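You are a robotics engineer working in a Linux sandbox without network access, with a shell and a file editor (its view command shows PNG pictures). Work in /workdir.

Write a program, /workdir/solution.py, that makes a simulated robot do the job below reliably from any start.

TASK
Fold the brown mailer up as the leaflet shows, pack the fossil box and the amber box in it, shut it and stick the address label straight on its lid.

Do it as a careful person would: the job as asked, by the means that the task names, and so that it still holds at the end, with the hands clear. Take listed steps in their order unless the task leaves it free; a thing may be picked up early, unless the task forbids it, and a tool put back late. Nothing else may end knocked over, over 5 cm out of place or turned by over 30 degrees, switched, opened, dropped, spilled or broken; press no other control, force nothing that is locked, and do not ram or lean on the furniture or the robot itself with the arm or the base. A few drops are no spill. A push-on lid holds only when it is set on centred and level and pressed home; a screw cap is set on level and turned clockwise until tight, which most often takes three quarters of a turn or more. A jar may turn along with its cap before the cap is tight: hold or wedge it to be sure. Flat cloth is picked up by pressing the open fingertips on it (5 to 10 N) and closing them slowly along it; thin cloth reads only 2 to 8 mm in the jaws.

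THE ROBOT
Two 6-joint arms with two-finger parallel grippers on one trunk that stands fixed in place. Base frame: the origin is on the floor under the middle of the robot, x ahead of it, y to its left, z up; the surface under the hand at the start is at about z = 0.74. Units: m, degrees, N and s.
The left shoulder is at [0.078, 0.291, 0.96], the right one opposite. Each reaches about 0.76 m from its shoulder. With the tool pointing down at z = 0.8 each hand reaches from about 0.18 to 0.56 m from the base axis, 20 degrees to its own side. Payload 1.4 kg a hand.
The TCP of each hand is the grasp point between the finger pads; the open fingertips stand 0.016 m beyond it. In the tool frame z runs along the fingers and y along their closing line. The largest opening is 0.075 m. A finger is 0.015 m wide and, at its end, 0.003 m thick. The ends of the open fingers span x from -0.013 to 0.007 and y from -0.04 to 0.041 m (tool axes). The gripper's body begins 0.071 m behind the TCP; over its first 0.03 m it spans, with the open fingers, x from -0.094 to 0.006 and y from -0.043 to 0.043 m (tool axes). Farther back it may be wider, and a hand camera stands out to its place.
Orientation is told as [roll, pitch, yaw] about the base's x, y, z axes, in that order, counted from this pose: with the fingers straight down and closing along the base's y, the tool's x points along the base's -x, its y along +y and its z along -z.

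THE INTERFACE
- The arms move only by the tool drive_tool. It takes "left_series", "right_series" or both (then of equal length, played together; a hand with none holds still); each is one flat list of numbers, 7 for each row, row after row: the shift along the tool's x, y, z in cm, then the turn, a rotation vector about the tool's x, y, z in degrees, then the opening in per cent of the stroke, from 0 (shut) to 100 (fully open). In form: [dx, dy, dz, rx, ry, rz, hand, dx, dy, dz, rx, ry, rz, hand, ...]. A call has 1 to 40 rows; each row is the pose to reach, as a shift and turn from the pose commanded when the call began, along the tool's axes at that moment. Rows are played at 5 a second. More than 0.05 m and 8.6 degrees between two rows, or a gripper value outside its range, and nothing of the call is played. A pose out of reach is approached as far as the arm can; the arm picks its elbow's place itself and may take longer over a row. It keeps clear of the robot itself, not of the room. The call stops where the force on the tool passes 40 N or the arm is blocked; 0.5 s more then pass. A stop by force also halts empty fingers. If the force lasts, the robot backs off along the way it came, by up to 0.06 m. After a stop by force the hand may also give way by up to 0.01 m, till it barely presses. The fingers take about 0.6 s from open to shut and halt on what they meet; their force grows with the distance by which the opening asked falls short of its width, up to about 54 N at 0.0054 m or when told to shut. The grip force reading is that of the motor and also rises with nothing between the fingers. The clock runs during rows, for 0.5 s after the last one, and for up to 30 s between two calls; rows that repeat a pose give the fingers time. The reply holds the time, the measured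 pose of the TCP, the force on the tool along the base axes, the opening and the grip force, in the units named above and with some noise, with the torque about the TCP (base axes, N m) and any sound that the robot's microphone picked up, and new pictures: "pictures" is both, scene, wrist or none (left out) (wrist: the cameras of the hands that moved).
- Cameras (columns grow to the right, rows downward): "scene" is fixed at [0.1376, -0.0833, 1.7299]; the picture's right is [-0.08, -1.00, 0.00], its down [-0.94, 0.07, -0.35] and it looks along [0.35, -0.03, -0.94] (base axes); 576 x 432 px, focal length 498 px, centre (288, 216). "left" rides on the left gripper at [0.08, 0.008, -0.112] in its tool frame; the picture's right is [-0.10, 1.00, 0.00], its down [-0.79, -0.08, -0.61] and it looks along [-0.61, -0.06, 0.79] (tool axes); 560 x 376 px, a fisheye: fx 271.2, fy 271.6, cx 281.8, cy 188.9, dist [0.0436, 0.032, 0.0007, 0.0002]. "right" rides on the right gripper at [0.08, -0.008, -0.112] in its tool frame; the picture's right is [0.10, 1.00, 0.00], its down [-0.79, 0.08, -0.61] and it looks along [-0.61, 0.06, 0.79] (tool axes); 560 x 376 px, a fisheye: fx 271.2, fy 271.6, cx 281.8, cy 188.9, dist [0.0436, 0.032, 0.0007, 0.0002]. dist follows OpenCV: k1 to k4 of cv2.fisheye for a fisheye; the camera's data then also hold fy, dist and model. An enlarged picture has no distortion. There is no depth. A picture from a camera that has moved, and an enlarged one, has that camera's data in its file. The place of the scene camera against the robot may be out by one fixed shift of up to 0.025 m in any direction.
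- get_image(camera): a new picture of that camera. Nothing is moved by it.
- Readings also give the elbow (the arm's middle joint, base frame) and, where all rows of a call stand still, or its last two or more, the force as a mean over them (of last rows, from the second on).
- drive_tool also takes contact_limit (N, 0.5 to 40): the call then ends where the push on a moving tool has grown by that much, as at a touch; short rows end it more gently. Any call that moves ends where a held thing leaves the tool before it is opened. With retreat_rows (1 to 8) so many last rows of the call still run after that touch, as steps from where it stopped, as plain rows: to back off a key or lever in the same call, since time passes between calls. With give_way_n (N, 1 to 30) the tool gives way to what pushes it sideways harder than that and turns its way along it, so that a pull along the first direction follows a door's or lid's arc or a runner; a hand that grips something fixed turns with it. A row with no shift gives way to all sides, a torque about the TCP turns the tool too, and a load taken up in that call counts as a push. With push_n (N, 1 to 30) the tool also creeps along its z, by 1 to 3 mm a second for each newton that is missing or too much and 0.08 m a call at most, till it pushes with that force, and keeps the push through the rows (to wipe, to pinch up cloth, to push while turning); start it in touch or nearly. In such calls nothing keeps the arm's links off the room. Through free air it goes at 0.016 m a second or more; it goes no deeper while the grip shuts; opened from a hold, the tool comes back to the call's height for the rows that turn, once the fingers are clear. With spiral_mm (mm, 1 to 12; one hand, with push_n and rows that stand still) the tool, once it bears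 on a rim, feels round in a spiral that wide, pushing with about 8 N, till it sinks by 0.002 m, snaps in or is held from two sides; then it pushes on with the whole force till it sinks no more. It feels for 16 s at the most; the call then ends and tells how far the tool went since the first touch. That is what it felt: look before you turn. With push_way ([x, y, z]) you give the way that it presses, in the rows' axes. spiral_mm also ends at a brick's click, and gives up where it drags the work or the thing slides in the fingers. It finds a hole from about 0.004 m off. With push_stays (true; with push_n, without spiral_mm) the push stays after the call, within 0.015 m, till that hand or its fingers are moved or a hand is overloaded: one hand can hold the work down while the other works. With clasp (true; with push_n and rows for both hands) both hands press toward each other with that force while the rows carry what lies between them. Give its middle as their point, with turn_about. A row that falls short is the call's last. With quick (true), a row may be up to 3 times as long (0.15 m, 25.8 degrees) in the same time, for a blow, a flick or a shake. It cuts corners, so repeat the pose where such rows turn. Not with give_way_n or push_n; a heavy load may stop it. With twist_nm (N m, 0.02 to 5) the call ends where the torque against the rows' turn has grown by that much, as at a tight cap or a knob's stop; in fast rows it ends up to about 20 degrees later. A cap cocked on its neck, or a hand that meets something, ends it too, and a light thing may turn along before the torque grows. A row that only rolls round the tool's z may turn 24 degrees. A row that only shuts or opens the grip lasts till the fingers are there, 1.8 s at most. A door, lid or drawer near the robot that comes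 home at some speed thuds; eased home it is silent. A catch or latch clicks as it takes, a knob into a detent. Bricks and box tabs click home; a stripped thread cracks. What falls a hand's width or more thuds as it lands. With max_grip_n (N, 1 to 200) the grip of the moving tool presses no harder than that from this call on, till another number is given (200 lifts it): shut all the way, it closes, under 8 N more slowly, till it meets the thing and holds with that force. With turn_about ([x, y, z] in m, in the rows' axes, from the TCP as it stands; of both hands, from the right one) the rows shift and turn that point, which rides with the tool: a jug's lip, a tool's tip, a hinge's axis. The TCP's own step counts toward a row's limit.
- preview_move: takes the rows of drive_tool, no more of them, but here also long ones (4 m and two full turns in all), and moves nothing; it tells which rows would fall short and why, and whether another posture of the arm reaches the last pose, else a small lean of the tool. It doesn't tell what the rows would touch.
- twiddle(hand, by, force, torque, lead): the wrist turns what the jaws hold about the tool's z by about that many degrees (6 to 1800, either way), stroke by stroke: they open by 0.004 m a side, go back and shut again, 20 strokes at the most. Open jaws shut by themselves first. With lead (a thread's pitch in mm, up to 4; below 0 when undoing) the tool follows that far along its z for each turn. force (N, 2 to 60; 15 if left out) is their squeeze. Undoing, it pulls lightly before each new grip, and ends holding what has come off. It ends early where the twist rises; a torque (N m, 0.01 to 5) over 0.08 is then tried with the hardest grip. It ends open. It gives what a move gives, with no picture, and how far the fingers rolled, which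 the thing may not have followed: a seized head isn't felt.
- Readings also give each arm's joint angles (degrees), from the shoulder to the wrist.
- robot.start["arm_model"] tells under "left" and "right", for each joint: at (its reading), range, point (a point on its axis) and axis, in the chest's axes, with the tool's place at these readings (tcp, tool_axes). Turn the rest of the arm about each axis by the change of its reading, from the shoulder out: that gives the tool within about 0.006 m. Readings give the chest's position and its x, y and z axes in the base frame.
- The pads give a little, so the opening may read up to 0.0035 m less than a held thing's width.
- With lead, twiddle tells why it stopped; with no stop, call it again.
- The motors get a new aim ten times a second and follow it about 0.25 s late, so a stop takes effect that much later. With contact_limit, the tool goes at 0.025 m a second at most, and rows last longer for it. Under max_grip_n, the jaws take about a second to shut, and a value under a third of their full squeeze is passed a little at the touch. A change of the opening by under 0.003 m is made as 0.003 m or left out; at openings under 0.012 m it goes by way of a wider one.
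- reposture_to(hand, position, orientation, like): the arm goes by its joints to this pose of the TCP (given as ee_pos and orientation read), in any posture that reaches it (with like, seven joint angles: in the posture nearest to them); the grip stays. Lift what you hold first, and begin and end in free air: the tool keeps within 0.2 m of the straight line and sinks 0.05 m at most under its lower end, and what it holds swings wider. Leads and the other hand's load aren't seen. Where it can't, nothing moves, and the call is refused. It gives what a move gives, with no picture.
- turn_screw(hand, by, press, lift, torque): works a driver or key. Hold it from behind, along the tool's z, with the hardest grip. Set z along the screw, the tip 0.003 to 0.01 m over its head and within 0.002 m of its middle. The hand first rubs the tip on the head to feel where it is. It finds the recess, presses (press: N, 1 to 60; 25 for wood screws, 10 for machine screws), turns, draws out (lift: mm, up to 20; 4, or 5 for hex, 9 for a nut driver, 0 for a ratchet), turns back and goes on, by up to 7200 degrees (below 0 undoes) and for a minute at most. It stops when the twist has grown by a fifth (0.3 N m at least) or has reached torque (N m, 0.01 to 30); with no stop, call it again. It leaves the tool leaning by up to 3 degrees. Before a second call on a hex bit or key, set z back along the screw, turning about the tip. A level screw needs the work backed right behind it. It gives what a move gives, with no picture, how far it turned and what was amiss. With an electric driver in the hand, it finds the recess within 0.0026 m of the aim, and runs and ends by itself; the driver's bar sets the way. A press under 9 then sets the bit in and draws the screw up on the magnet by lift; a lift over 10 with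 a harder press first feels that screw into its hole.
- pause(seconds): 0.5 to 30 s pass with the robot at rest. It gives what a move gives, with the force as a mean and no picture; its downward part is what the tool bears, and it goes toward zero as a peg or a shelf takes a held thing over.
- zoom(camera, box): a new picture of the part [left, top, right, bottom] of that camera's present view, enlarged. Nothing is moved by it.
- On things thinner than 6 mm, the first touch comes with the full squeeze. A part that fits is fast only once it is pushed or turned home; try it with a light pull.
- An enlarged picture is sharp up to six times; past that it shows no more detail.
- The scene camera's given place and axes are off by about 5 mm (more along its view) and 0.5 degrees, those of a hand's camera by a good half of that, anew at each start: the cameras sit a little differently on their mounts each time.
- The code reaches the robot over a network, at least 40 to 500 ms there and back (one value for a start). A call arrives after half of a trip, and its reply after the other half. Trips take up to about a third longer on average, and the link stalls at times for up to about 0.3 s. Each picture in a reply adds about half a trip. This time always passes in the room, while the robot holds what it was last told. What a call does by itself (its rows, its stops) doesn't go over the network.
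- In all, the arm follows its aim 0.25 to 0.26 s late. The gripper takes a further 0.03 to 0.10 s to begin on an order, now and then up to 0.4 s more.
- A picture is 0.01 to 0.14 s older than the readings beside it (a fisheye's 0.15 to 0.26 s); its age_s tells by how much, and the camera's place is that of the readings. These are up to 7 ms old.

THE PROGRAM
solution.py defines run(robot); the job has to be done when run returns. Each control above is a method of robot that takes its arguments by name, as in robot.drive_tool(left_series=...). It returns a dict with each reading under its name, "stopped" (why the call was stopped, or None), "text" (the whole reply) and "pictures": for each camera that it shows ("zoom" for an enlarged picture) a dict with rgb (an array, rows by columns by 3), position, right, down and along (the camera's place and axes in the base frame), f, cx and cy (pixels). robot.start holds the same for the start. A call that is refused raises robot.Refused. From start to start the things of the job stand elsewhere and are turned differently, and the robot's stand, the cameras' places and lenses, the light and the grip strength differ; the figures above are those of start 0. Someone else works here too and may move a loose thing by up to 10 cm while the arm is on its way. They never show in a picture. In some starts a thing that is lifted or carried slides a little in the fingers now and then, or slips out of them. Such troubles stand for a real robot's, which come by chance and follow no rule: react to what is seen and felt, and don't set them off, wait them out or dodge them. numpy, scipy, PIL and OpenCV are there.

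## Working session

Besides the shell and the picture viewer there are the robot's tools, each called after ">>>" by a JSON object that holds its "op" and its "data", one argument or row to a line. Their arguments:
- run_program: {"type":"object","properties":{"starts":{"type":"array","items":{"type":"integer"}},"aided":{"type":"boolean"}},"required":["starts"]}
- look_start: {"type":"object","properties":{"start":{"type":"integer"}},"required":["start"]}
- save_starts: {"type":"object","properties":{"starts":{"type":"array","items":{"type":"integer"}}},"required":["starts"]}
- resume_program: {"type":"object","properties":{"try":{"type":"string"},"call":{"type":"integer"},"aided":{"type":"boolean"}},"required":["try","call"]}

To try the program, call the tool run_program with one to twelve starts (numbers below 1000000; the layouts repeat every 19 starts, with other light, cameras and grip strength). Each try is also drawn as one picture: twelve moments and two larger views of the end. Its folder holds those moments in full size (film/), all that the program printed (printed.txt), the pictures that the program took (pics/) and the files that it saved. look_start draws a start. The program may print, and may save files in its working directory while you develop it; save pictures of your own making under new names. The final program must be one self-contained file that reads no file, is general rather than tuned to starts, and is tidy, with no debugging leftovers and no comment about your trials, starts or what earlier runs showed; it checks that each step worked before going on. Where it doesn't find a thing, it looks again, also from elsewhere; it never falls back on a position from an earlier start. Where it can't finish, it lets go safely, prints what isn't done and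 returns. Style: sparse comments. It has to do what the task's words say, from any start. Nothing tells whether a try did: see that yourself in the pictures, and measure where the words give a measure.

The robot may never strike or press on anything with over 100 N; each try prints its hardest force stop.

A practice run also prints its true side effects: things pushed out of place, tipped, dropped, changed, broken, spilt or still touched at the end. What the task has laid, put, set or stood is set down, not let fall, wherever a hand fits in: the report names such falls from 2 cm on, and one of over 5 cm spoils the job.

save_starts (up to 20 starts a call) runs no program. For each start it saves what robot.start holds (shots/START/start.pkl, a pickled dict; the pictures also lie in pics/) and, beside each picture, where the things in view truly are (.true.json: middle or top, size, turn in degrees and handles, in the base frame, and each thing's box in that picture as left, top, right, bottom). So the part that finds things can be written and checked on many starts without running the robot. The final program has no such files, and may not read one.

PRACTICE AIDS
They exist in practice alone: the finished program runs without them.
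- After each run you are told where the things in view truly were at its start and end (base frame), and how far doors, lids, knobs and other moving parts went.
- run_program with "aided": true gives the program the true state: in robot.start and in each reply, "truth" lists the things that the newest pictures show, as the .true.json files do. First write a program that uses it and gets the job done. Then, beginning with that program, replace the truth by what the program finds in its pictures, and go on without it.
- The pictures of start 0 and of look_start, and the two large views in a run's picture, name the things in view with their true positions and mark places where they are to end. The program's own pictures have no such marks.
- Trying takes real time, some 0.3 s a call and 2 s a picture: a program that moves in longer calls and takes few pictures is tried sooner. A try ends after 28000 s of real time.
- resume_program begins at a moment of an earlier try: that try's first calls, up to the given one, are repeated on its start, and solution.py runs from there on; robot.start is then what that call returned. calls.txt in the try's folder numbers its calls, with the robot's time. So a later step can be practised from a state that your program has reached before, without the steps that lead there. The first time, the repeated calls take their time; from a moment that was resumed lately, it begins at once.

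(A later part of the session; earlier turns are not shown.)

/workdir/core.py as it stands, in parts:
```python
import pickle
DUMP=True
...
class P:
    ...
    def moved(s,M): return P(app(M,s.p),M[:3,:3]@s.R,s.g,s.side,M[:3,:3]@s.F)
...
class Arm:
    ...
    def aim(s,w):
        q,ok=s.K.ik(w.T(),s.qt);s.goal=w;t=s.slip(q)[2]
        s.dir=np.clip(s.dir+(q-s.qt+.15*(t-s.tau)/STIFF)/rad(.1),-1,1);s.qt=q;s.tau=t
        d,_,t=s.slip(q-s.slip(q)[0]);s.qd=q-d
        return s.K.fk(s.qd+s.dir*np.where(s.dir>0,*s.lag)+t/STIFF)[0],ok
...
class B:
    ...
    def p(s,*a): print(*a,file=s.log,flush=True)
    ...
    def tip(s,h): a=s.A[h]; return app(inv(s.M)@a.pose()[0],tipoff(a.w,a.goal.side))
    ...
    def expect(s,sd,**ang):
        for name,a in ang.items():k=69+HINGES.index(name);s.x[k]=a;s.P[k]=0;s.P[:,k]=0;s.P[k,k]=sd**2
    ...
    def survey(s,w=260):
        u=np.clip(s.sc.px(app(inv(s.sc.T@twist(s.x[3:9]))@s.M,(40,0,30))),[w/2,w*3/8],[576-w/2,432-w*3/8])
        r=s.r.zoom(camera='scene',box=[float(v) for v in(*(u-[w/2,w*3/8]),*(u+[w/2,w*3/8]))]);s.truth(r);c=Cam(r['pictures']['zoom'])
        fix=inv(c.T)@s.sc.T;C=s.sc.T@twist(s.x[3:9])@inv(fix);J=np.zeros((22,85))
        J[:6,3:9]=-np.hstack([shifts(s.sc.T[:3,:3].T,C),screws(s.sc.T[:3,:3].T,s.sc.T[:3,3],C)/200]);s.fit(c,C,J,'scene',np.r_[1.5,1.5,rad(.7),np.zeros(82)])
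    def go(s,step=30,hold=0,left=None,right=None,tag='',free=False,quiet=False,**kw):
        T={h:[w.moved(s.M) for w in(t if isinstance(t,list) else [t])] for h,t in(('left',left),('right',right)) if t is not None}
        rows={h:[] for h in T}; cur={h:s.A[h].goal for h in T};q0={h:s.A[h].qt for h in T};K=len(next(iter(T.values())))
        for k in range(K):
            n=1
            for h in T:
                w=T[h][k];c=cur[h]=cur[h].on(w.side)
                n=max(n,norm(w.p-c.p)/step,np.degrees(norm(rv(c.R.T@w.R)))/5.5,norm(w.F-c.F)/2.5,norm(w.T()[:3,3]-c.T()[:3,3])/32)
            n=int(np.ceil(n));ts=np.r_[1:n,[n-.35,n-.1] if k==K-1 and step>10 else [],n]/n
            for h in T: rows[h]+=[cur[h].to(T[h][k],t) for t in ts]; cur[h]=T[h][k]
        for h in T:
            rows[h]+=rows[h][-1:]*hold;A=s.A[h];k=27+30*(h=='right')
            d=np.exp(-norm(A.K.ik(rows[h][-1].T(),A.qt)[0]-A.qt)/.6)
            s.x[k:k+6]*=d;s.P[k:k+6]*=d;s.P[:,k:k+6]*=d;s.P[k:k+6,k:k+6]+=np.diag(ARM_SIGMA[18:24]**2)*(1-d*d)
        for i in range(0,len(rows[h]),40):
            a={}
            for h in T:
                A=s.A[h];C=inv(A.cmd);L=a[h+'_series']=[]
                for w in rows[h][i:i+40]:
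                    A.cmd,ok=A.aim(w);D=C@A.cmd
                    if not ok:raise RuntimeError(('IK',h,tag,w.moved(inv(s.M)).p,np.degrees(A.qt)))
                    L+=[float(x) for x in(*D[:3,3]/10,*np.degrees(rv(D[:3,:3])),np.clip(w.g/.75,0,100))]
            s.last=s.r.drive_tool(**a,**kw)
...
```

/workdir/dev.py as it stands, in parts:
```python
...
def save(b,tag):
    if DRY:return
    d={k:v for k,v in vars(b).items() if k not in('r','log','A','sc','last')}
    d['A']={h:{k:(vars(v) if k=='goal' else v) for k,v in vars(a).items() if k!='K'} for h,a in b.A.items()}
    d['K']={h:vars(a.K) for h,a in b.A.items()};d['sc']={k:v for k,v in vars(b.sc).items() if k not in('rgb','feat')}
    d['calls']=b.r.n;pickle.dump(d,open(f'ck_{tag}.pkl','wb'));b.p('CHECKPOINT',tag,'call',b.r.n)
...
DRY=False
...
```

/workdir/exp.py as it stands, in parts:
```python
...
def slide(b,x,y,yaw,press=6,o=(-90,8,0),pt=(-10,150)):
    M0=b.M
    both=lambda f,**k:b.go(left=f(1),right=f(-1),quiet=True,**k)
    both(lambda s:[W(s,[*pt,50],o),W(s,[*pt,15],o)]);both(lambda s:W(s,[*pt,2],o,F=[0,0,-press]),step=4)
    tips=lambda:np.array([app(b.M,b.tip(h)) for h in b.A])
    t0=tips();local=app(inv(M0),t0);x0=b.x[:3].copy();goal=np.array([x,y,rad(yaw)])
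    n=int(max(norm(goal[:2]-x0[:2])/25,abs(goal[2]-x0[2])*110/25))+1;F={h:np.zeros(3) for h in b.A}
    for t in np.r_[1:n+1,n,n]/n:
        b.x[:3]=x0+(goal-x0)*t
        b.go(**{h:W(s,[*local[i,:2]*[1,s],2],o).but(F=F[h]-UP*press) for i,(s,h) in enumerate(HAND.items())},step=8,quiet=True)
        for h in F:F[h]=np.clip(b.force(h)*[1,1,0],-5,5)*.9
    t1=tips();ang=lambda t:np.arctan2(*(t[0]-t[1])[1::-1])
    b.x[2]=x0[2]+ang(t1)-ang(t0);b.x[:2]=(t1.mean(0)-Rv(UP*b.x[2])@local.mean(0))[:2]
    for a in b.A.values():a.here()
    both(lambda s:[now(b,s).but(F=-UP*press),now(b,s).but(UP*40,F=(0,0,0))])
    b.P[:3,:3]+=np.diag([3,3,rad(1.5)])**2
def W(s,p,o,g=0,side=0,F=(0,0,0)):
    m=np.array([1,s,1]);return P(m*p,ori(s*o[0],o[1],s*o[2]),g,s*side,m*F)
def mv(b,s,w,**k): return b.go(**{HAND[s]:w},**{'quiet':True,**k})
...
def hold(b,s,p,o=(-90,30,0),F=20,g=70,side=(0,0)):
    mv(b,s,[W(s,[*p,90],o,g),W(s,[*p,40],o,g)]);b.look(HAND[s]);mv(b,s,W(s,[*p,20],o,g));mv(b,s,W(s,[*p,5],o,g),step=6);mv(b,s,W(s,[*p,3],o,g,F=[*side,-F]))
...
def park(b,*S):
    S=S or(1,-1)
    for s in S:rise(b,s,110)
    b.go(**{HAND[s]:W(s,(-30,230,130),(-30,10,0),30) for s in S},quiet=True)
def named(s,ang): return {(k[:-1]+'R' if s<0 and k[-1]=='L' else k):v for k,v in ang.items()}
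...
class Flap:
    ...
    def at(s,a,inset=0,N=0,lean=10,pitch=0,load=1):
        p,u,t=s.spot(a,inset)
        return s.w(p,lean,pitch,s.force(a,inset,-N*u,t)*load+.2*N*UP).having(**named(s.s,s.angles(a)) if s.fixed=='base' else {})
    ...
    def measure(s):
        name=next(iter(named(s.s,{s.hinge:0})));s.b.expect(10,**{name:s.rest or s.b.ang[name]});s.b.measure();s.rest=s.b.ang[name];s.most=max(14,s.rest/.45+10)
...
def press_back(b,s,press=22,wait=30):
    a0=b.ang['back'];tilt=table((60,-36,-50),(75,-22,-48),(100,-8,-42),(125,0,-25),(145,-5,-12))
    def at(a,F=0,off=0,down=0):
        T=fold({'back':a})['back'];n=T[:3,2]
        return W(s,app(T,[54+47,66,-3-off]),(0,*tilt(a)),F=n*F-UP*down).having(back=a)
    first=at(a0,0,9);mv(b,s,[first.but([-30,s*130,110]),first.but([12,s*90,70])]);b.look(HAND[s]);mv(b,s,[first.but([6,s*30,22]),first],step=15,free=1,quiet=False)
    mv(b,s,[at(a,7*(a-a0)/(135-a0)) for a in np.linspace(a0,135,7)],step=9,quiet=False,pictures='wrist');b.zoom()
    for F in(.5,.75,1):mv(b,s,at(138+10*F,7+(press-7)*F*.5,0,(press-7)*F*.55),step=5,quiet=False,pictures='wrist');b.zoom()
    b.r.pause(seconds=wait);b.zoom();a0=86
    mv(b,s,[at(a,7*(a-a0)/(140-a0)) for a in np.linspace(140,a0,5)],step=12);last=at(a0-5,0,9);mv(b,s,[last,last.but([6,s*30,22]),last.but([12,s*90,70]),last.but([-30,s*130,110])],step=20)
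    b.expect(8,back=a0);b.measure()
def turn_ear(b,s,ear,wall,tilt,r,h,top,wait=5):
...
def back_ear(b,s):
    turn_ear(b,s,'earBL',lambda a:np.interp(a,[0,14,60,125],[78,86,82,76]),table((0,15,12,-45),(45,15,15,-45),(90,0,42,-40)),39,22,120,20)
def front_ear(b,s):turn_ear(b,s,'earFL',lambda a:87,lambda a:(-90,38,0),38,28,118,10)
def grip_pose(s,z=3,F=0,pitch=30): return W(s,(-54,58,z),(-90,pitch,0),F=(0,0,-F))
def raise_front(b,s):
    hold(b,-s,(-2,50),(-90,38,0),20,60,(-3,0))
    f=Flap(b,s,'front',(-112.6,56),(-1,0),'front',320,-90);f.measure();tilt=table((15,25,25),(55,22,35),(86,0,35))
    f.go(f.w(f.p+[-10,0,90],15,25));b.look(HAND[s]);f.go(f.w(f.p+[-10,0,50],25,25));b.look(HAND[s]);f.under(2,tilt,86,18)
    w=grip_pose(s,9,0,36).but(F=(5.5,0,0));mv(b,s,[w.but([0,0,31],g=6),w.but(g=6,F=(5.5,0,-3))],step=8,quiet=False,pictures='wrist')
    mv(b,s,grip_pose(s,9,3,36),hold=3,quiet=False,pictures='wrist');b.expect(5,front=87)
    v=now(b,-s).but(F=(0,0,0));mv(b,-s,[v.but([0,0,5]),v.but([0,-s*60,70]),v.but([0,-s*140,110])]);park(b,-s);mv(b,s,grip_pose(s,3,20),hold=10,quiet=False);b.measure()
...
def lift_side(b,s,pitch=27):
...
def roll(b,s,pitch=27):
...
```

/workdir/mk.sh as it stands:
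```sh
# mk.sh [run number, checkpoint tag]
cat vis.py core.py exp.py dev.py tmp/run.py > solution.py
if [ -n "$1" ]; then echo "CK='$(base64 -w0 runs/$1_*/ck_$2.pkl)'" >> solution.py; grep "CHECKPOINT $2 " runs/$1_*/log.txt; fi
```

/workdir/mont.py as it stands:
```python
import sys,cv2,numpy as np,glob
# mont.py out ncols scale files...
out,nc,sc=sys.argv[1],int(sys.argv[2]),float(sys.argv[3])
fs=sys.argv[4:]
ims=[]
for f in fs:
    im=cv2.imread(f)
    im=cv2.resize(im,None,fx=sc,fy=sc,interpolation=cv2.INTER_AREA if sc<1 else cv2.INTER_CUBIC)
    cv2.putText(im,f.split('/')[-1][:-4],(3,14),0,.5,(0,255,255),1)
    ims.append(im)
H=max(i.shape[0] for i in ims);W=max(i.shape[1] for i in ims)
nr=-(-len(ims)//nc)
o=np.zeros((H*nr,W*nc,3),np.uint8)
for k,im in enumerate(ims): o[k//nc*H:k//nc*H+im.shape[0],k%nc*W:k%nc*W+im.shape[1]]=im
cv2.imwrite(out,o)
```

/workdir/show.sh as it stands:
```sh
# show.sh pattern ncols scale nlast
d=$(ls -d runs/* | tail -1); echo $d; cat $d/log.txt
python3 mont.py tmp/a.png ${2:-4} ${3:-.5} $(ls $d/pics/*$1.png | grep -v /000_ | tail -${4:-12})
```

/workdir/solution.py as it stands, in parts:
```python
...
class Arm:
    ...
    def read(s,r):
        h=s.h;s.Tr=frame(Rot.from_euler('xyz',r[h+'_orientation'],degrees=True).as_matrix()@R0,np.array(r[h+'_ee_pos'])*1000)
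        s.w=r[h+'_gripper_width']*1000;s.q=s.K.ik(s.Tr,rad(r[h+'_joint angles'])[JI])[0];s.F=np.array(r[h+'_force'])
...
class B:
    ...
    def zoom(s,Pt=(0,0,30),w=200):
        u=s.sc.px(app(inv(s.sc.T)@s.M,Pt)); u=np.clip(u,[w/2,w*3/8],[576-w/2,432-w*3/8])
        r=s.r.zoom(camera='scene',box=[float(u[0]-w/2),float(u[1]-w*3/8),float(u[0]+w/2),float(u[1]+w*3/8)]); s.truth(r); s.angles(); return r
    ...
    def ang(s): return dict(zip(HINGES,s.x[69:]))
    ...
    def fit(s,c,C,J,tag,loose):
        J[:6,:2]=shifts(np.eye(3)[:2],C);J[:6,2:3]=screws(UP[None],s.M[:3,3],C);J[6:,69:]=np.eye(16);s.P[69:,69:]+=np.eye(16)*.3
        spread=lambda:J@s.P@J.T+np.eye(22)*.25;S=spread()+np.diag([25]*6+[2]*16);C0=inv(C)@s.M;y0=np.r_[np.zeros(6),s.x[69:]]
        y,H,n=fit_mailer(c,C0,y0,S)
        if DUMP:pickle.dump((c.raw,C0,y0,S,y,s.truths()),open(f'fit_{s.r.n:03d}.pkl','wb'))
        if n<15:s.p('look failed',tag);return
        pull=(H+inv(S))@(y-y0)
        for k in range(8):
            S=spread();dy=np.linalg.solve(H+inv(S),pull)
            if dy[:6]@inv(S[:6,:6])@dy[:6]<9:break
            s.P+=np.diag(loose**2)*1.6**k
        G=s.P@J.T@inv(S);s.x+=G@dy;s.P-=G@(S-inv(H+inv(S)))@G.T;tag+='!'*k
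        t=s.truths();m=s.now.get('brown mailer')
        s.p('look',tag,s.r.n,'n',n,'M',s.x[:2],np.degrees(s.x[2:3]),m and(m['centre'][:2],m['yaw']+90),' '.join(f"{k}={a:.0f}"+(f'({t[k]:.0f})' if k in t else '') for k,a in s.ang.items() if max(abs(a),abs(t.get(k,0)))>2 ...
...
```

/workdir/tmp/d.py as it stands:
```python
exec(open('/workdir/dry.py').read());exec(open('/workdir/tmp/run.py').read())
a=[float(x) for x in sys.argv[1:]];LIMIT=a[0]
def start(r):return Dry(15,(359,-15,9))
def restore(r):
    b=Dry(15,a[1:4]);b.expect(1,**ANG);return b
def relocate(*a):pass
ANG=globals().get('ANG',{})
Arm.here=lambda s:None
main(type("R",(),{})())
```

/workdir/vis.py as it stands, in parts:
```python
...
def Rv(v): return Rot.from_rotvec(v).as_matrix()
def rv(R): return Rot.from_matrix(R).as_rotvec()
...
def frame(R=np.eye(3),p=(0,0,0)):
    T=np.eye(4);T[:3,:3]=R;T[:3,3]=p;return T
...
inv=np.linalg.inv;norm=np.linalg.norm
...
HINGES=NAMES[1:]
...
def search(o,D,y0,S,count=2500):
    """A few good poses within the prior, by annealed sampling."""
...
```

```bash
cd /workdir && sed -i 's/\[54+47,66,-3-off\]/[54+47,66,-6-off]/; s/(75,-22,-48),(100,-8,-42)/(75,-24,-46),(100,-10,-40)/' exp.py && cat > tmp/run.py <<'E'
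ANG=dict(back=74,front=14)
def main(robot):
    b=restore(robot);s=-1
    if not DRY:b.expect(12,back=75,front=14);b.expect(2,**{k:0 for k in HINGES if k not in('back','front')});b.survey()
    hold(b,-s,(-20,192),(0,0,0),22,20)
    press_back(b,s);park(b);b.measure();b.r.pause(seconds=20);b.measure();save(b,'d')
E
python3 tmp/d.py 12 350 -26 -18 | grep -v "{'out z': ..}"; bash mk.sh 042 d
```

```text
press_back:123 r [ 82.7 -66.   42.1] {'fing-lid': 11, 'fing-wingR': 9, 'low': 18}
press_back:124 r [ 26.  -66.   39.9] {'fing-back': 4, 'fing-lid': 2, 'fing-earBR': 4, 'fing-wingR': 3, 'body-lid': 3, 'body-wingR': 3}
press_back:127 r [ 64.7 -66.   47.8] {'fing-back': 4, 'fing-lid': 4, 'fing-earBR': 4, 'fing-wingR': 5}
CHECKPOINT d call 97
```

>>> {"op": "resume_program", "data": {
  "try": "runs/042_start15",
  "call": 97,
  "aided": true
}}

```text
start 15: the program ran to its end; ended at 304 s after 28 calls; force stops 0; side effects: none; picture: runs/052_start15/film.png
truly, at the start (base frame, m): brown mailer middle [0.359, -0.015, 0.741], turned -81.0 degrees; fossil box middle [0.484, 0.263, 0.753], turned -87.0 degrees; brown mailer inside top [0.363, -0.015, 0.743], turned -81.0 degrees; amber box middle [0.388, 0.258, 0.753], turned -87.0 degrees; address label middle [0.444, -0.408, 0.815], turned -64.0 degrees; brown mailer right front ear middle [0.295, -0.133, 0.741], turned to -0.0 degrees (shut 90.0, open 0.0); brown mailer left inner wall middle [0.33, 0.163, 0.741], turned to 0.0 degrees (shut 90.0, open 0.0); brown mailer right outer wall middle [0.378, -0.129, 0.741], turned to -0.0 degrees (shut 90.0, open 0.0); brown mailer left wall top middle [0.335, 0.131, 0.741], turned to 0.0 degrees (shut 90.0, open 0.0); brown mailer right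 wall top middle [0.383, -0.162, 0.741], turned to 0.0 degrees (shut 90.0, open 0.0); brown mailer left outer wall middle [0.341, 0.099, 0.741], turned to -0.0 degrees (shut 90.0, open 0.0); brown mailer front wall middle [0.277, -0.028, 0.741], turned to 0.0 degrees (shut 90.0, open 0.0); brown mailer right inner wall middle [0.388, -0.194, 0.741], turned to 0.0 degrees (shut 90.0, open 0.0); swap tray middle [0.436, 0.26, 0.746], turned -87.0 degrees; brown mailer left back ear middle [0.423, 0.103, 0.741], turned to 0.0 degrees (shut 90.0, open 0.0); brown mailer right back ear middle [0.457, -0.107, 0.741], turned to 0.0 degrees (shut 90.0, open 0.0)
truly, at the end (base frame, m): brown mailer middle [0.348, -0.025, 0.742], turned -109.0 degrees; fossil box middle [0.484, 0.263, 0.753], turned -87.0 degrees; brown mailer inside top [0.352, -0.027, 0.743], turned -109.0 degrees; amber box middle [0.388, 0.258, 0.753], turned -87.0 degrees; address label middle [0.444, -0.408, 0.815], turned -64.0 degrees; brown mailer right inner wall middle [0.291, -0.197, 0.743], turned to 0.1 degrees (shut 90.0, open 0.0); brown mailer right lid wing middle [0.355, -0.129, 0.853], turned to 1.4 degrees (shut 90.0, open 0.0); brown mailer left inner wall middle [0.405, 0.146, 0.741], turned to 0.2 degrees (shut 90.0, open 0.0); brown mailer left lid wing middle [0.417, 0.053, 0.853], turned to 0.0 degrees (shut 90.0, open 0.0); swap tray middle [0.436, 0.26, 0.746], turned -87.0 degrees; brown mailer right wall top middle [0.301, -0.166, 0.742], turned to -0.1 degrees (shut 90.0, open 0.0); brown mailer left wall top middle [0.395, 0.115, 0.742], turned to -0.2 degrees (shut 90.0, open 0.0); brown mailer right outer wall middle [0.311, -0.135, 0.742], turned to 0.8 degrees (shut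 90.0, open 0.0); brown mailer left outer wall middle [0.385, 0.084, 0.742], turned to 0.0 degrees (shut 90.0, open 0.0); brown mailer right front ear middle [0.237, -0.1, 0.748], turned to 0.0 degrees (shut 90.0, open 0.0); brown mailer left front ear middle [0.305, 0.101, 0.748], turned to 0.0 degrees (shut 90.0, open 0.0)
truly, parts that move: brown mailer right front ear turns from 90 (shut) to 0 (open) degrees: -0 at the start, -0 to -0 on the way, 0 at the end; brown mailer left inner wall turns from 90 (shut) to 0 (open) degrees: 0 at the start, 0 to 0.2 on the way, 0.2 at the end; brown mailer right outer wall turns from 90 (shut) to 0 (open) degrees: -0 at the start, -0 to 1 on the way, 0.8 at the end; brown mailer left wall top turns from 90 (shut) to 0 (open) degrees: 0 at the start, -0.2 to 0 on the way, -0.2 at the end; brown mailer right wall top turns from 90 (shut) to 0 (open) degrees: 0 at the start, -0.1 to 0 on the way, -0.1 at the end; brown mailer left outer wall turns from 90 (shut) to 0 (open) degrees: -0 at the start, -0 to -0 on the way, 0 at the end; brown mailer front wall turns from 90 (shut) to 0 (open) degrees: 0 at the start, 0 to 0 on the way, 0 at the end; brown mailer right inner wall turns from 90 (shut) to 0 (open) degrees: 0 at the start, 0 to 0.1 on the way, 0.1 at the end
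```

```bash
cd /workdir && bash show.sh '' 5 .6 15 | uniq; cat $(ls -d runs/* | tail -1)/printed.txt
```

```text
runs/052_start15
look scene 98 n 312 M [350. -26.] [-18.1] ([0.35, -0.026], -18.0) front=15 back=79
look left 100 n 154 M [350.  -26.1] [-18.2] ([0.35, -0.026], -18.0) front=16 back=79
    moved [-1.1  0.7  1.8]
look right 105 n 130 M [350.  -26.1] [-18.3] ([0.35, -0.026], -18.0) front=15 back=80
    moved [0.5 2.1 2.6]
 r t 226.3 want [ 79.  -66.   44.4] err [-1.8 -0.4 -1.7] rot [-0.4  0.5  0.3] F [ 0.4 -0.3  0.5] w 0.0
 r t 229.5 want [ 26.  -66.   39.9] err [-12.5  -5.2   1.7] rot [-0.6  3.1 -0.1] F [-3.4  1.1 -6.9] w 0.0
   t 229.5 [0.349, -0.025, 0.742] -18.0 0 back=139 earBL=-5 lid=1 earBR=-5 wingR=2
 r t 231.2 want [ 20.9 -66.   35.6] err [-11.2  -3.6   1.3] rot [-0.6  3.4 -0.2] F [ -5.    0.3 -13.5] w 0.0
   t 231.2 [0.349, -0.025, 0.742] -18.0 0 back=144 earBL=-14 lid=1 earBR=-14 wingR=2
   t 231.2 [0.349, -0.025, 0.742] -18.0 0 back=144 earBL=-15 lid=1 earBR=-15 wingR=2
 r t 232.5 want [ 19.5 -66.   34.1] err [-11.9  -4.   -0.4] rot [-0.6  3.5 -0.6] F [ -5.4  -0.  -16.3] w 0.0
   t 232.5 [0.349, -0.025, 0.741] -18.0 0 back=147 earBL=-22 lid=1 earBR=-22 wingR=2
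   t 232.5 [0.349, -0.025, 0.742] -18.0 0 back=148 earBL=-24 lid=1 earBR=-24 wingR=2
 r t 233.8 want [ 18.1 -66.   32.6] err [-13.   -4.2  -1.9] rot [-0.5  3.8 -0.4] F [ -5.7  -0.3 -19.3] w 0.0
   t 233.8 [0.349, -0.025, 0.741] -18.0 0 back=150 lid=1 earBR=-30 wingR=2
   t 233.8 [0.349, -0.025, 0.741] -18.0 0 back=150 lid=1 earBR=-31 wingR=2
   t 233.8 [0.349, -0.025, 0.741] -18.0 0 back=159 lid=1 earBR=-72 wingR=2 outerR=1
look scene 119 n 269 M [350.  -26.1] [-18.4] ([0.348, -0.025], -19.0) front=15 back=97 earBL=-1(-43) earBR=-0(-41)
look scene 123 n 270 M [350.  -26.1] [-18.4] ([0.348, -0.025], -19.0) front=15 back=97
look scene 125 n 268 M [350.  -26.1] [-18.4] ([0.348, -0.025], -19.0) front=15 back=97
CHECKPOINT d call 125
```

```bash
cd /workdir && python3 - <<'E'
e=open('exp.py').read()
a=e.index("    for F in(.5,.75,1):mv(b,s,at(138");b=e.index("    mv(b,s,[at(a,7*(a-a0)/(140-a0))")
e=e[:a]+'''    for k in range(8):
        b.expect(5,back=max(138,b.ang['back']));b.expect(8,earBL=-8,earBR=-8);b.survey()
        if b.ang['back']>142.5:break
        mv(b,s,at(138+k,7+k*.6,0,2+k*1.2),step=5,hold=5,quiet=False)
    b.r.pause(seconds=wait);b.survey();a0=86
'''+e[b:]
e=e.replace("for a in np.linspace(a0,135,7)],step=9,quiet=False,pictures='wrist');b.zoom()","for a in np.linspace(a0,133,7)],step=9,quiet=False)").replace("b.expect(8,back=a0);b.measure()","b.expect(8,back=a0);b.expect(8,earBL=-4,earBR=-4);b.measure()")
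e=e.replace("def grip_pose(s,z=3,F=0,pitch=30): return W(s,(-54,58,z)","def grip_pose(s,z=3,F=0,pitch=30,Y=58): return W(s,(-54,Y,z)")
open('exp.py','w').write(e)
E
cat > tmp/run.py <<'E'
ANG=dict(back=90,front=14)
def main(robot):
    b=restore(robot);s=-1
    park(b);slide(b,395,-28,0,pt=(-8,155));park(b)
E
python3 tmp/d.py 20 350 -26 -18 | grep -v "{'out z': ..}"; tail -5 runs/043_start15/solution.py | cut -c1-250
```

```text
slide:16 l [ -8. 155.  15.] {'fing-wingL': 16, 'body-lid': 3, 'body-tuck': 16, 'body-wingL': 0}
slide:16 r [  -8. -155.   15.] {'fing-wingR': 16, 'body-lid': 3, 'body-tuck': 16, 'body-wingR': 0, 'BODY': 156}
slide:16 l [ -8. 155.   2.] {'fing-outerL': 13, 'fing-topL': 12, 'fing-innerL': 11, 'body-lid': 3, 'body-wingL': 3}
slide:16 r [  -8. -155.    2.] {'fing-outerR': 13, 'fing-topR': 12, 'fing-innerR': 11, 'body-lid': 3, 'body-wingR': 3}
slide:22 l [ -8. 155.   2.] {'fing-outerL': 13, 'fing-topL': 12, 'fing-innerL': 11, 'body-lid': 3, 'body-wingL': 3}
slide:22 r [  -8. -155.    2.] {'fing-earFR': 18, 'fing-outerR': 13, 'fing-topR': 12, 'fing-innerR': 11, 'body-lid': 3, 'body-wingR': 3}
slide:22 l [ -8. 155.   2.] {'fing-outerL': 13, 'fing-topL': 12, 'fing-innerL': 11, 'body-lid': 3, 'body-wingL': 3}
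slide:22 r [  -8. -155.    2.] {'fing-earFR': 18, 'fing-outerR': 12, 'fing-topR': 11, 'fing-innerR': 11, 'body-lid': 3, 'body-wingR': 3}
slide:22 l [ -8. 155.   2.] {'fing-outerL': 13, 'fing-topL': 12, 'fing-innerL': 11, 'body-lid': 3, 'body-wingL': 3}
slide:22 r [  -8. -155.    2.] {'fing-outerR': 13, 'fing-topR': 12, 'fing-innerR': 11, 'body-lid': 3, 'body-wingR': 3}
slide:22 l [ -8. 155.   2.] {'fing-outerL': 13, 'fing-topL': 12, 'fing-innerL': 11, 'body-lid': 3, 'body-wingL': 3}
slide:22 r [  -8. -155.    2.] {'fing-outerR': 13, 'fing-topR': 12, 'fing-innerR': 11, 'body-lid': 3, 'body-wingR': 3}
slide:27 l [ -8. 155.  42.] {'fing-outerL': 13, 'fing-topL': 12, 'fing-innerL': 11, 'body-lid': 3, 'body-wingL': 3}
slide:27 r [  -8. -155.   42.] {'fing-outerR': 13, 'fing-topR': 12, 'fing-innerR': 11, 'body-lid': 3, 'body-wingR': 3}
rise:34 l [ -8. 155. 110.] {'body-lid': 3, 'body-tuck': 6, 'body-wingL': 3}
rise:34 r [  -8. -155.  110.] {'body-lid': 3, 'body-tuck': 6, 'body-wingR': 3}
def main(robot):
    b=restore(robot);b.ang.update(ANG)
    slide(b,405,-25,0,pt=(-8,155));park(b);relocate(b);save(b,'e')
    raise_front(b,-1);save(b,'f');carry(b,-1,365,-25,0);back_ear(b,1);b.ang['earBL']=70;front_ear(b,1);b.ang['earFL']=70;save(b,'g');carry(b,-1,400,-30,0);roll(b,1);save(b,'h')
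CK='gASVv8AAAAAAAAB9lCiMAXiUjBZudW1weS5fY29yZS5tdWx0aWFycmF5lIwMX3JlY29uc3RydWN0lJOUjAVudW1weZSMB25kYXJyYXmUk5RLAIWUQwFilIeUUpQoSwFLRYWUaAWMBWR0eXBllJOUjAJmOJSJiIeUUpQoSwOMATyUTk5OSv////9K/////0sAdJRiiUIoAgAAAAAAAADgdUAAAAAAAAA6wODwnHYvG9S/AAAAAAAAAA
```

```bash
cd /workdir && python3 - <<'E'
c=open('core.py').read()
a=c.index("        for i in range(0,len(rows[h]),40):");b=c.index("        for h in T:\n            A=s.A[h];Mi=inv(s.M)")
c=c[:a]+'''        for h in T:
            for i,w in enumerate(rows[h]):
                cmd,ok=s.A[h].aim(w);rows[h][i]=cmd,w.g
                if not ok:raise RuntimeError(('IK',h,tag,w.moved(inv(s.M)).p,np.degrees(s.A[h].qt)))
        s.play(rows,**kw)
'''+c[b:]
c=c.replace("    def go(s,step=30","""    def play(s,rows,**kw):
        while all(rows.values()):
            a={h+'_series':[float(x) for T,g in R[:40] for D in[inv(s.A[h].cmd)@T] for x in(*D[:3,3]/10,*np.degrees(rv(D[:3,:3])),np.clip(g/.75,0,100))] for h,R in rows.items()}
            s.last=s.r.drive_tool(**a,**kw);why=s.last['stopped']
            for A in s.A.values():A.read(s.last)
            ex=[l for l in s.last['text'].split('\\n') if not l.startswith(('left_','right_','clock','chest','left joints','right joints','truth','stops so far'))]
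            if ex: s.p('   TEXT',str(ex)[:300])
            if why and 'left the tool' in s.last['text']:
                k=int(re.search(r'row (\\d+)',s.last['text'])[1])-1
                for h,R in rows.items():
                    A=s.A[h];A.cmd=A.Tr;D=inv(A.Tr)@R[k][0];rows[h]=[(A.Tr@frame(Rv(rv(D[:3,:3])*t),D[:3,3]*t),R[k][1]) for t in(1/3,2/3)]+R[k:]
            elif why or 'out of reach' in s.last['text']:
                for h in rows:s.p('STOP',h,s.tip(h),'want',s.A[h].goal.moved(inv(s.M)).p,s.last[h+'_force'],s.last[h+'_moment'],s.last[h+'_joint angles'],s.last[h+'_elbow'])
                raise RuntimeError(str(ex))
            else:
                for h,R in rows.items():s.A[h].cmd=R[:40][-1][0];rows[h]=R[40:]
    def go(s,step=30""").replace("import pickle","import pickle,re")
open('core.py','w').write(c)
E
cat > tmp/run.py <<'E'
ANG=dict(back=80,front=14)
def main(robot):
    b=restore(robot);s=-1
    if not DRY:b.expect(12,back=75,front=14);b.expect(2,**{k:0 for k in HINGES if k not in('back','front')});b.survey()
    hold(b,-s,(-20,192),(0,0,0),22,20)
    press_back(b,s);park(b);slide(b,395,-28,0,o=(-15,8,-8),pt=(-15,185));park(b);relocate(b);save(b,'e')
    raise_front(b,-1);relocate(b);save(b,'f');back_ear(b,1);front_ear(b,1);save(b,'g');lift_side(b,1);save(b,'h');roll(b,1)
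E
python3 tmp/d.py 8 350 -26 -18 | grep -v "{'out z': ..}" | grep -E "slide|park|rise|IK|BODY"; bash mk.sh 042 d
```

```text
slide:16 r [ -15. -185.   15.] {'BODY': 131, 'out z': 75}
slide:16 r [ -15. -185.    2.] {'BODY': 143, 'out z': 62}
slide:22 r [ -15. -185.    2.] {'BODY': 154, 'out z': 62}
CHECKPOINT d call 97
```

```bash
cd /workdir && sed -i 's/o=(-15,8,-8),pt=(-15,185)/o=(-50,10,-8),pt=(-20,188)/' tmp/run.py && python3 tmp/d.py 12 350 -26 -18 | grep -v "{'out z': ..}" | grep -E "slide|park|rise|IK|BODY"; bash mk.sh 042 d
```

```text
slide:16 r [ -20. -188.   15.] {'BODY': 132, 'out z': 75}
slide:16 l [-20. 188.   2.] {'fing-innerL': 10, 'out z': 62}
slide:16 r [ -20. -188.    2.] {'fing-innerR': 10, 'BODY': 151, 'out z': 62}
slide:22 l [-20. 188.   2.] {'fing-innerL': 10, 'out z': 62}
slide:22 r [ -20. -188.    2.] {'fing-innerR': 10, 'BODY': 163, 'out z': 62}
slide:22 l [-20. 188.   2.] {'fing-innerL': 10, 'out z': 62}
slide:22 r [ -20. -188.    2.] {'fing-innerR': 10, 'out z': 62}
slide:22 l [-20. 188.   2.] {'fing-innerL': 10, 'out z': 62}
slide:22 r [ -20. -188.    2.] {'fing-innerR': 10, 'out z': 62}
slide:22 l [-20. 188.   2.] {'fing-innerL': 10, 'out z': 62}
slide:22 r [ -20. -188.    2.] {'fing-innerR': 10, 'out z': 62}
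slide:27 l [-20. 188.  42.] {'fing-innerL': 10, 'out z': 62}
slide:27 r [ -20. -188.   42.] {'fing-innerR': 10, 'out z': 62}
CHECKPOINT d call 97
```

```bash
cd /workdir && sed -i 's/o=(-50,10,-8),pt=(-20,188)/o=(-90,12,0),pt=(-20,175)/' tmp/run.py && sed -i 's/both(lambda s:\[W(s,\[\*pt,50\],o),/both(lambda s:[W(s,[-25,230,120],o),W(s,[*pt,60],o),/; s/    b.go(\*\*{HAND\[s\]:W(s,(-30,230,130),(-30,10,0),30) for s in S},quiet=True)/    b.go(**{HAND[s]:[now(b,s).but(p=np.array([-30,s*230,130.])),W(s,(-30,230,130),(-70,10,0),30)] for s in S},quiet=True)/' exp.py && python3 tmp/d.py 12 350 -26 -18 | grep -v "{'out z': ..}" | grep -v "'fing-inner.': .., 'out z': ..}" | grep -E "slide|park|rise|IK|BODY"; bash mk.sh 042 d
```

```text
slide:16 l [-20. 175.   2.] {'fing-innerL': 11}
slide:16 r [ -20. -175.    2.] {'fing-innerR': 11}
slide:22 l [-20. 175.   2.] {'fing-innerL': 11}
slide:22 r [ -20. -175.    2.] {'fing-innerR': 11}
slide:22 l [-20. 175.   2.] {'fing-innerL': 11}
slide:22 r [ -20. -175.    2.] {'fing-innerR': 11}
slide:22 l [-20. 175.   2.] {'fing-innerL': 11}
slide:22 r [ -20. -175.    2.] {'fing-innerR': 11}
slide:22 l [-20. 175.   2.] {'fing-innerL': 11}
slide:22 r [ -20. -175.    2.] {'fing-innerR': 11}
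slide:27 l [-20. 175.  42.] {'fing-innerL': 11}
slide:27 r [ -20. -175.   42.] {'fing-innerR': 11}
CHECKPOINT d call 97
```

>>> {"op": "resume_program", "data": {
  "try": "runs/042_start15",
  "call": 97,
  "aided": true
}}

```text
start 15: the program ran to its end; ended at 502 s after 115 calls; force stops 0; side effects: swap box is still touched; swap box front is still touched; picture: runs/053_start15/film.png
truly, at the start (base frame, m): brown mailer middle [0.359, -0.015, 0.741], turned -81.0 degrees; fossil box middle [0.484, 0.263, 0.753], turned -87.0 degrees; brown mailer inside top [0.363, -0.015, 0.743], turned -81.0 degrees; amber box middle [0.388, 0.258, 0.753], turned -87.0 degrees; address label middle [0.444, -0.408, 0.815], turned -64.0 degrees; brown mailer right front ear middle [0.295, -0.133, 0.741], turned to -0.0 degrees (shut 90.0, open 0.0); brown mailer left inner wall middle [0.33, 0.163, 0.741], turned to 0.0 degrees (shut 90.0, open 0.0); brown mailer right outer wall middle [0.378, -0.129, 0.741], turned to -0.0 degrees (shut 90.0, open 0.0); brown mailer left wall top middle [0.335, 0.131, 0.741], turned to 0.0 degrees (shut 90.0, open 0.0); brown mailer right wall top middle [0.383, -0.162, 0.741], turned to 0.0 degrees (shut 90.0, open 0.0); brown mailer left outer wall middle [0.341, 0.099, 0.741], turned to -0.0 degrees (shut 90.0, open 0.0); brown mailer front wall middle [0.277, -0.028, 0.741], turned to 0.0 degrees (shut 90.0, open 0.0); brown mailer right inner wall middle [0.388, -0.194, 0.741], turned to 0.0 degrees (shut 90.0, open 0.0); swap tray middle [0.436, 0.26, 0.746], turned -87.0 degrees; brown mailer left back ear middle [0.423, 0.103, 0.741], turned to 0.0 degrees (shut 90.0, open 0.0); brown mailer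 right back ear middle [0.457, -0.107, 0.741], turned to 0.0 degrees (shut 90.0, open 0.0)
truly, at the end (base frame, m): brown mailer middle [0.393, -0.033, 0.745], turned -94.0 degrees; fossil box middle [0.484, 0.263, 0.753], turned -87.0 degrees; brown mailer inside top [0.397, -0.033, 0.746], turned -94.0 degrees; amber box middle [0.388, 0.258, 0.753], turned -87.0 degrees; address label middle [0.444, -0.408, 0.815], turned -64.0 degrees; brown mailer right front ear middle [0.331, -0.135, 0.769], turned to 0.0 degrees (shut 90.0, open 0.0); brown mailer front wall middle [0.339, -0.03, 0.774], turned to 89.4 degrees (shut 90.0, open 0.0); brown mailer right outer wall middle [0.385, -0.148, 0.742], turned to 2.1 degrees (shut 90.0, open 0.0); brown mailer right wall top middle [0.382, -0.18, 0.742], turned to -0.0 degrees (shut 90.0, open 0.0); brown mailer right back ear middle [0.449, -0.144, 0.767], turned to -8.5 degrees (shut 90.0, open 0.0); brown mailer back wall middle [0.454, -0.038, 0.774], turned to 77.6 degrees (shut 90.0, open 0.0); brown mailer right inner wall middle [0.38, -0.213, 0.742], turned to 0.0 degrees (shut 90.0, open 0.0); brown mailer left wall top middle [0.403, 0.088, 0.799], turned to 37.0 degrees (shut 90.0, open 0.0); brown mailer left front ear middle [0.369, 0.052, 0.776], turned to 86.1 degrees (shut 90.0, open 0.0); brown mailer left inner wall middle [0.401, 0.061, 0.814], turned to 65.9 degrees (shut 90.0, open 0.0); swap tray middle [0.436, 0.26, 0.746], turned -87.0 degrees
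truly, parts that move: brown mailer right front ear turns from 90 (shut) to 0 (open) degrees: -0 at the start, -0 to -0 on the way, 0 at the end; brown mailer left inner wall turns from 90 (shut) to 0 (open) degrees: 0 at the start, -4.8 to 123.7 on the way, 65.9 at the end; brown mailer right outer wall turns from 90 (shut) to 0 (open) degrees: -0 at the start, -0 to 2.1 on the way, 2.1 at the end; brown mailer left wall top turns from 90 (shut) to 0 (open) degrees: 0 at the start, -0.2 to 72.7 on the way, 37 at the end; brown mailer right wall top turns from 90 (shut) to 0 (open) degrees: 0 at the start, -0.1 to 0 on the way, -0 at the end; brown mailer left outer wall turns from 90 (shut) to 0 (open) degrees: -0 at the start, -0 to 90.5 on the way, 51.5 at the end; brown mailer front wall turns from 90 (shut) to 0 (open) degrees: 0 at the start, 0 to 90.7 on the way, 89.4 at the end; brown mailer right inner wall turns from 90 (shut) to 0 (open) degrees: 0 at the start, 0 to 0.1 on the way, 0 at the end
```

```bash
cd /workdir && bash show.sh '' 5 .6 15 | uniq | grep -v moved; cat $(ls -d runs/* | tail -1)/printed.txt
```

```text
runs/053_start15
look scene 98 n 310 M [350. -26.] [-18.1] ([0.35, -0.026], -18.0) front=15 back=79
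look left 100 n 163 M [350.1 -26.1] [-18.2] ([0.35, -0.026], -18.0) front=16 back=79
look right 105 n 124 M [350.  -26.1] [-18.3] ([0.35, -0.026], -18.0) front=15 back=81
 r t 226.5 want [ 78.9 -66.   44.5] err [ 0.7  1.  -1.9] rot [-0.3 -0.1 -0.1] F [ 0.  -0.8  0.8] w 0.0
 r t 229.3 want [ 27.4 -66.   40.8] err [-15.   -6.5   0.2] rot [-0.6  3.8  0.7] F [-3.1  1.  -5.8] w 0.0
look scene 108 n 229 M [350.  -26.1] [-18.3] ([0.349, -0.026], -18.0) front=15 back=139(139) earBL=-4(-5) earBR=-7(-5)
 r t 232.8 want [ 24.  -66.   38.3] err [-14.   -6.2  -0.4] rot [-0.9  3.3  0.5] F [-2.8  0.6 -7.6] w 0.0
look scene 110 n 193 M [350.  -26.1] [-18.3] ([0.349, -0.025], -18.0) front=16 back=143(143) earBL=-12(-13) earBR=-12(-13)
look scene 112 n 169 M [350.  -26.1] [-18.4] ([0.349, -0.025], -18.0) front=16 back=144(145) earBL=-12(-20) earBR=-12(-20)
look scene 115 n 300 M [350.  -26.1] [-18.4] ([0.349, -0.025], -18.0) front=15 back=85 earBL=-4(-8) earBR=-8(-8)
look scene!!!!!! 129 n 334 M [392.5 -31.2] [-5.4] ([0.385, -0.03], -5.0) front=15 back=83 earBL=-5 earBR=-8(-8)
CHECKPOINT e call 129
look left 131 n 197 M [389.9 -33.4] [-5.4] ([0.385, -0.03], -5.0) front=15(14) back=82(82) earBL=-7(-8) earBR=-8
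look scene 135 n 257 M [389.1 -33.2] [-5.4] ([0.385, -0.03], -5.0) front=15(14) back=82(82) earBL=-7(-8) earBR=-7
look right!!! 137 n 139 M [387.7 -32.6] [-5.5] ([0.385, -0.03], -5.0) front=15(14) back=82(82) earBL=-7(-8) earBR=-7
look right 139 n 132 M [386.8 -32.5] [-5.6] ([0.385, -0.03], -5.0) front=15(14) back=81(82) earBL=-7(-8) earBR=-7
 r t 322.4 want [-122.5  -56.    22.8] err [-1.2 -3.3 -1.2] rot [-0.6  0.1 -0.1] F [ 0.5  0.8 -1.2] w 31.0
 r t 323.6 want [-122.5  -56.     7. ] err [-1.  -0.3 -0.4] rot [-0.2 -0.2  0.1] F [ 0.2  0.1 -0.3] w 31.0
 r t 325.4 want [-106.  -56.    7.] err [-16.6  -3.3  -1.9] rot [-0.3  2.7  1.2] F [  9.3   4.3 -11.9] w 31.4
 r t 328.3 want [-58.1 -56.   41.9] err [-1.4  2.5  0.5] rot [ 1.1 -0.   0.7] F [ 5.6 -0.8  0.9] w 31.5
   t 328.3 [0.386, -0.031, 0.741] -5.0 0 back=82 front=88 earBL=-8 earFL=-12 earBR=-8
 r t 330.2 want [-54. -58.   9.] err [5.3 2.7 2.5] rot [ 0.3 -1.1  0.5] F [ 5.  -0.3 -3.1] w 7.4
   t 330.2 [0.389, -0.031, 0.741] -3.0 0 back=82 front=88 earBL=-8 earFL=-5 earBR=-8
 r t 332.6 want [-54. -58.   9.] err [4.3 6.2 2.3] rot [ 1.1 -1.2  1.2] F [-0.6 -2.  -1.2] w 3.0
   t 332.6 [0.389, -0.031, 0.741] -3.0 0 back=82 front=89 earBL=-8 earFL=-6
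 r t 345.4 want [-54. -58.   3.] err [0.4 8.3 3.6] rot [2.5 0.3 1.9] F [  0.3  -1.5 -20. ] w 2.9
look scene!! 151 n 214 M [388.3 -30.7] [-3.4] ([0.389, -0.031], -3.0) front=79(91) back=81(82) earBL=-7 earBR=-7(-8)
look scene 152 n 214 M [389.4 -31.5] [-3.3] ([0.389, -0.031], -3.0) front=79(91) back=81(82) earBL=-7 earBR=-7(-8)
CHECKPOINT f call 152
look left 154 n 128 M [389.5 -32.2] [-3.3] ([0.389, -0.031], -3.0) front=79(91) back=81(82) earBL=-7(-8) earBR=-7(-8)
 l t 360.4 want [32.6 71.7 29.2] err [ 2.3 -4.7  6.7] rot [-1.2 -1.  -0.5] F [ 1.6 -1.9 -1.3] w 0.0
   t 360.4 [0.389, -0.032, 0.741] -3.0 0 back=75 front=91 earBL=123 earFL=-3
look scene 160 n 236 M [389.4 -32.3] [-3.4] ([0.389, -0.032], -3.0) front=79(90) back=75(75) earFL=1(-3) earBL=77(74) earBR=-7(-8)
look left 162 n 132 M [389.9 -32.2] [-3.5] ([0.389, -0.032], -3.0) front=79(90) back=75(75) earFL=1(-3) earBL=77 earBR=-7(-8)
 l t 399.8 want [-28.7  73.1  30.8] err [-1.9 -4.   3.4] rot [-1.2  0.5 -0.2] F [-0.6 -2.  -1.3] w 0.0
   t 399.8 [0.39, -0.032, 0.741] -4.0 0 back=75 front=90 earBL=74 earFL=135 earBR=-8
look scene 168 n 247 M [389.8 -32.4] [-3.6] ([0.39, -0.032], -4.0) front=87(90) back=75(75) earFL=86(81) earBL=77 earBR=-7(-8)
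CHECKPOINT g call 168
 l t 426.8 want [ -5.  207.2  -2. ] err [0.2 1.7 2.5] rot [ 0.3  0.2 -0. ] F [ 0.3 -3.4 -3.8] w 31.4
 l t 429.3 want [ -4.8 170.3  68.9] err [-3.3 -5.4 -2.6] rot [-1.1  0.6 -0.1] F [ 0.3 -1.  -0.1] w 31.0
   t 429.3 [0.39, -0.032, 0.742] -4.0 0 front=90 earBL=74 earFL=81 innerL=-2 topL=12 earBR=-8
look scene 175 n 251 M [389.8 -32.5] [-3.7] ([0.39, -0.032], -4.0) front=87(90) back=75 earFL=86(81) earBL=77(74) topL=12(12) earBR=-7(-8)
 l t 435.7 want [ -5.  217.8  20.4] err [-1.6  1.  -1.7] rot [0.  0.4 0. ] F [0.  0.1 0.7] w 31.0
 l t 437.0 want [ -5.  217.8   7. ] err [ 0.3  1.2 -0.4] rot [-0.  -0.1 -0.2] F [-0.  -0.2  0. ] w 31.0
 l t 438.6 want [ -5.  202.4   7. ] err [-0.3  1.4 -1.3] rot [-0.4  0.1  0.1] F [-0.1 -0.8  1.1] w 31.0
 l t 442.0 want [ -5.  153.   54.8] err [5.3 1.5 4. ] rot [ 0.1 -0.9  0.4] F [-0.  -1.8 -1.3] w 31.2
   t 442.0 [0.39, -0.032, 0.742] -4.0 0 front=90 earBL=74 earFL=81 innerL=13 outerL=11 topL=56 earBR=-8
 l t 455.1 want [ -5.  152.5  55.6] err [5.  1.3 3.1] rot [ 0.1 -0.8 -0.1] F [-0.2 -0.8  0.2] w 2.9
   t 455.1 [0.39, -0.032, 0.742] -4.0 0 front=90 earBL=74 earFL=81 innerL=9 outerL=11 topL=59 earBR=-8
 l t 458.4 want [ -5.   86.  103.2] err [ 6.1 -9.5  4. ] rot [-2.2 -1.6 -0.4] F [-0.5 -2.7  0.1] w 3.0
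   t 458.4 [0.39, -0.032, 0.742] -4.0 0 front=90 earBL=91 earFL=90 innerL=-5 outerL=90 topL=18
look left 188 n 151 M [390.7 -32.7] [-3.8] ([0.39, -0.032], -4.0) front=88(90) back=75(74) earFL=86 earBL=77 outerL=46(46) topL=22(23) earBR=-7(-8)
look scene 189 n 268 M [390.6 -32.7] [-3.9] ([0.39, -0.032], -4.0) front=88(90) back=75(74) earFL=86 earBL=77 outerL=46(46) topL=21(23) earBR=-7(-8)
CHECKPOINT h call 189
 l t 473.2 want [ -5.  150.5  57.8] err [-0.5  0.9  1.1] rot [-0.3  0.   0.2] F [ 0.9 -1.4 -1.4] w 43.8
 l t 476.9 want [-5.  69.4 78.8] err [-3.3  5.2 -7.8] rot [1.  0.9 0.5] F [ 0.1 -2.8 -1.5] w 43.7
   t 476.9 [0.39, -0.032, 0.741] -4.0 0 front=90 earBL=95 earFL=90 innerL=4 outerL=90 topL=52 earBR=-8
 l t 478.6 want [-5.  58.4 67.8] err [ 0.1  1.  -1. ] rot [0.  0.1 0. ] F [-0.  -2.2 -2.3] w 43.8
   t 478.6 [0.39, -0.032, 0.741] -4.0 0 back=76 front=90 earBL=101 earFL=92 innerL=14 outerL=90 topL=71
   t 478.6 [0.39, -0.032, 0.741] -4.0 0 back=76 front=90 earBL=102 earFL=92 innerL=14 outerL=90 topL=71
 l t 479.7 want [-5.  87.2 35. ] err [0.4 0.  4.3] rot [-0.7 -0.1 -0.1] F [ 1.9 -6.5 -6.4] w 40.2
   t 479.7 [0.39, -0.032, 0.741] -4.0 0 back=76 front=90 earBL=102 earFL=90 innerL=13 outerL=90 topL=73
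   TEXT ['stopped in row 2 (left hand): the held thing left the tool; the commanded pose is now the measured one']
 l t 482.8 want [-5.  87.2 35. ] err [ 2.9 -0.6  5.7] rot [-0.7 -0.6  0.2] F [ 1.5 -6.9 -6.1] w 33.8
   t 482.8 [0.392, -0.033, 0.742] -5.0 0 back=76 front=90 earBL=99 earFL=91 innerL=44 outerL=90 topL=65
   t 482.8 [0.392, -0.033, 0.741] -5.0 0 back=76 front=90 earBL=99 earFL=91 innerL=44 outerL=90 topL=65
   TEXT ['stopped in row 2 (left hand): the held thing left the tool; the commanded pose is now the measured one']
 l t 485.9 want [-5.  87.2 35. ] err [ 4.6 -1.6  6.2] rot [-0.4 -1.  -0.3] F [ 0.8 -6.6 -4.9] w 26.9
   t 485.9 [0.393, -0.035, 0.741] -5.0 0 back=76 front=89 earBL=96 earFL=90 innerL=70 outerL=90 topL=60
 l t 487.2 want [-5.  87.2 35. ] err [ 9.6 -5.8  7.3] rot [-1.3 -1.9 -0.1] F [-0.9 -5.5 -1.6] w 20.0
   t 487.2 [0.396, -0.04, 0.741] -7.0 0 back=76 front=89 earBL=94 earFL=91 innerL=93 outerL=90 topL=55
   t 487.2 [0.396, -0.04, 0.741] -7.0 0 back=76 front=89 earBL=94 earFL=91 innerL=94 outerL=90 topL=54
 l t 488.7 want [-5.  87.2 35. ] err [10.8 -6.8 10. ] rot [-2.2 -2.5 -0.4] F [-0.3 -5.6 -2.3] w 15.0
   t 488.7 [0.396, -0.041, 0.742] -8.0 0 back=76 front=89 earBL=92 earFL=91 innerL=107 outerL=90 topL=52
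   t 488.7 [0.396, -0.041, 0.742] -8.0 0 back=76 front=89 earBL=92 earFL=91 innerL=108 outerL=90 topL=51
 l t 491.0 want [-5.  82.2 35. ] err [10.3 -9.7 10.8] rot [-1.  -2.5 -1.5] F [-0.1 -2.4 -2.5] w 9.1
   t 491.0 [0.397, -0.041, 0.741] -8.0 0 back=77 front=89 earBL=90 earFL=90 innerL=124 outerL=90 topL=51
 l t 493.1 want [-5.  82.2 35. ] err [11.3 -9.4 10.9] rot [-1.4 -2.4 -1.1] F [-0.3  0.5 -2.4] w 23.7
   t 493.1 [0.397, -0.039, 0.742] -7.0 0 back=78 front=89 earBL=89 earFL=89 innerL=101 outerL=89 topL=48
CHECKPOINT i call 208
   t 501.8 [0.393, -0.033, 0.745] -4.0 2 back=78 front=90 earFL=86 innerL=66 topL=37 earBR=-8 outerR=2
```

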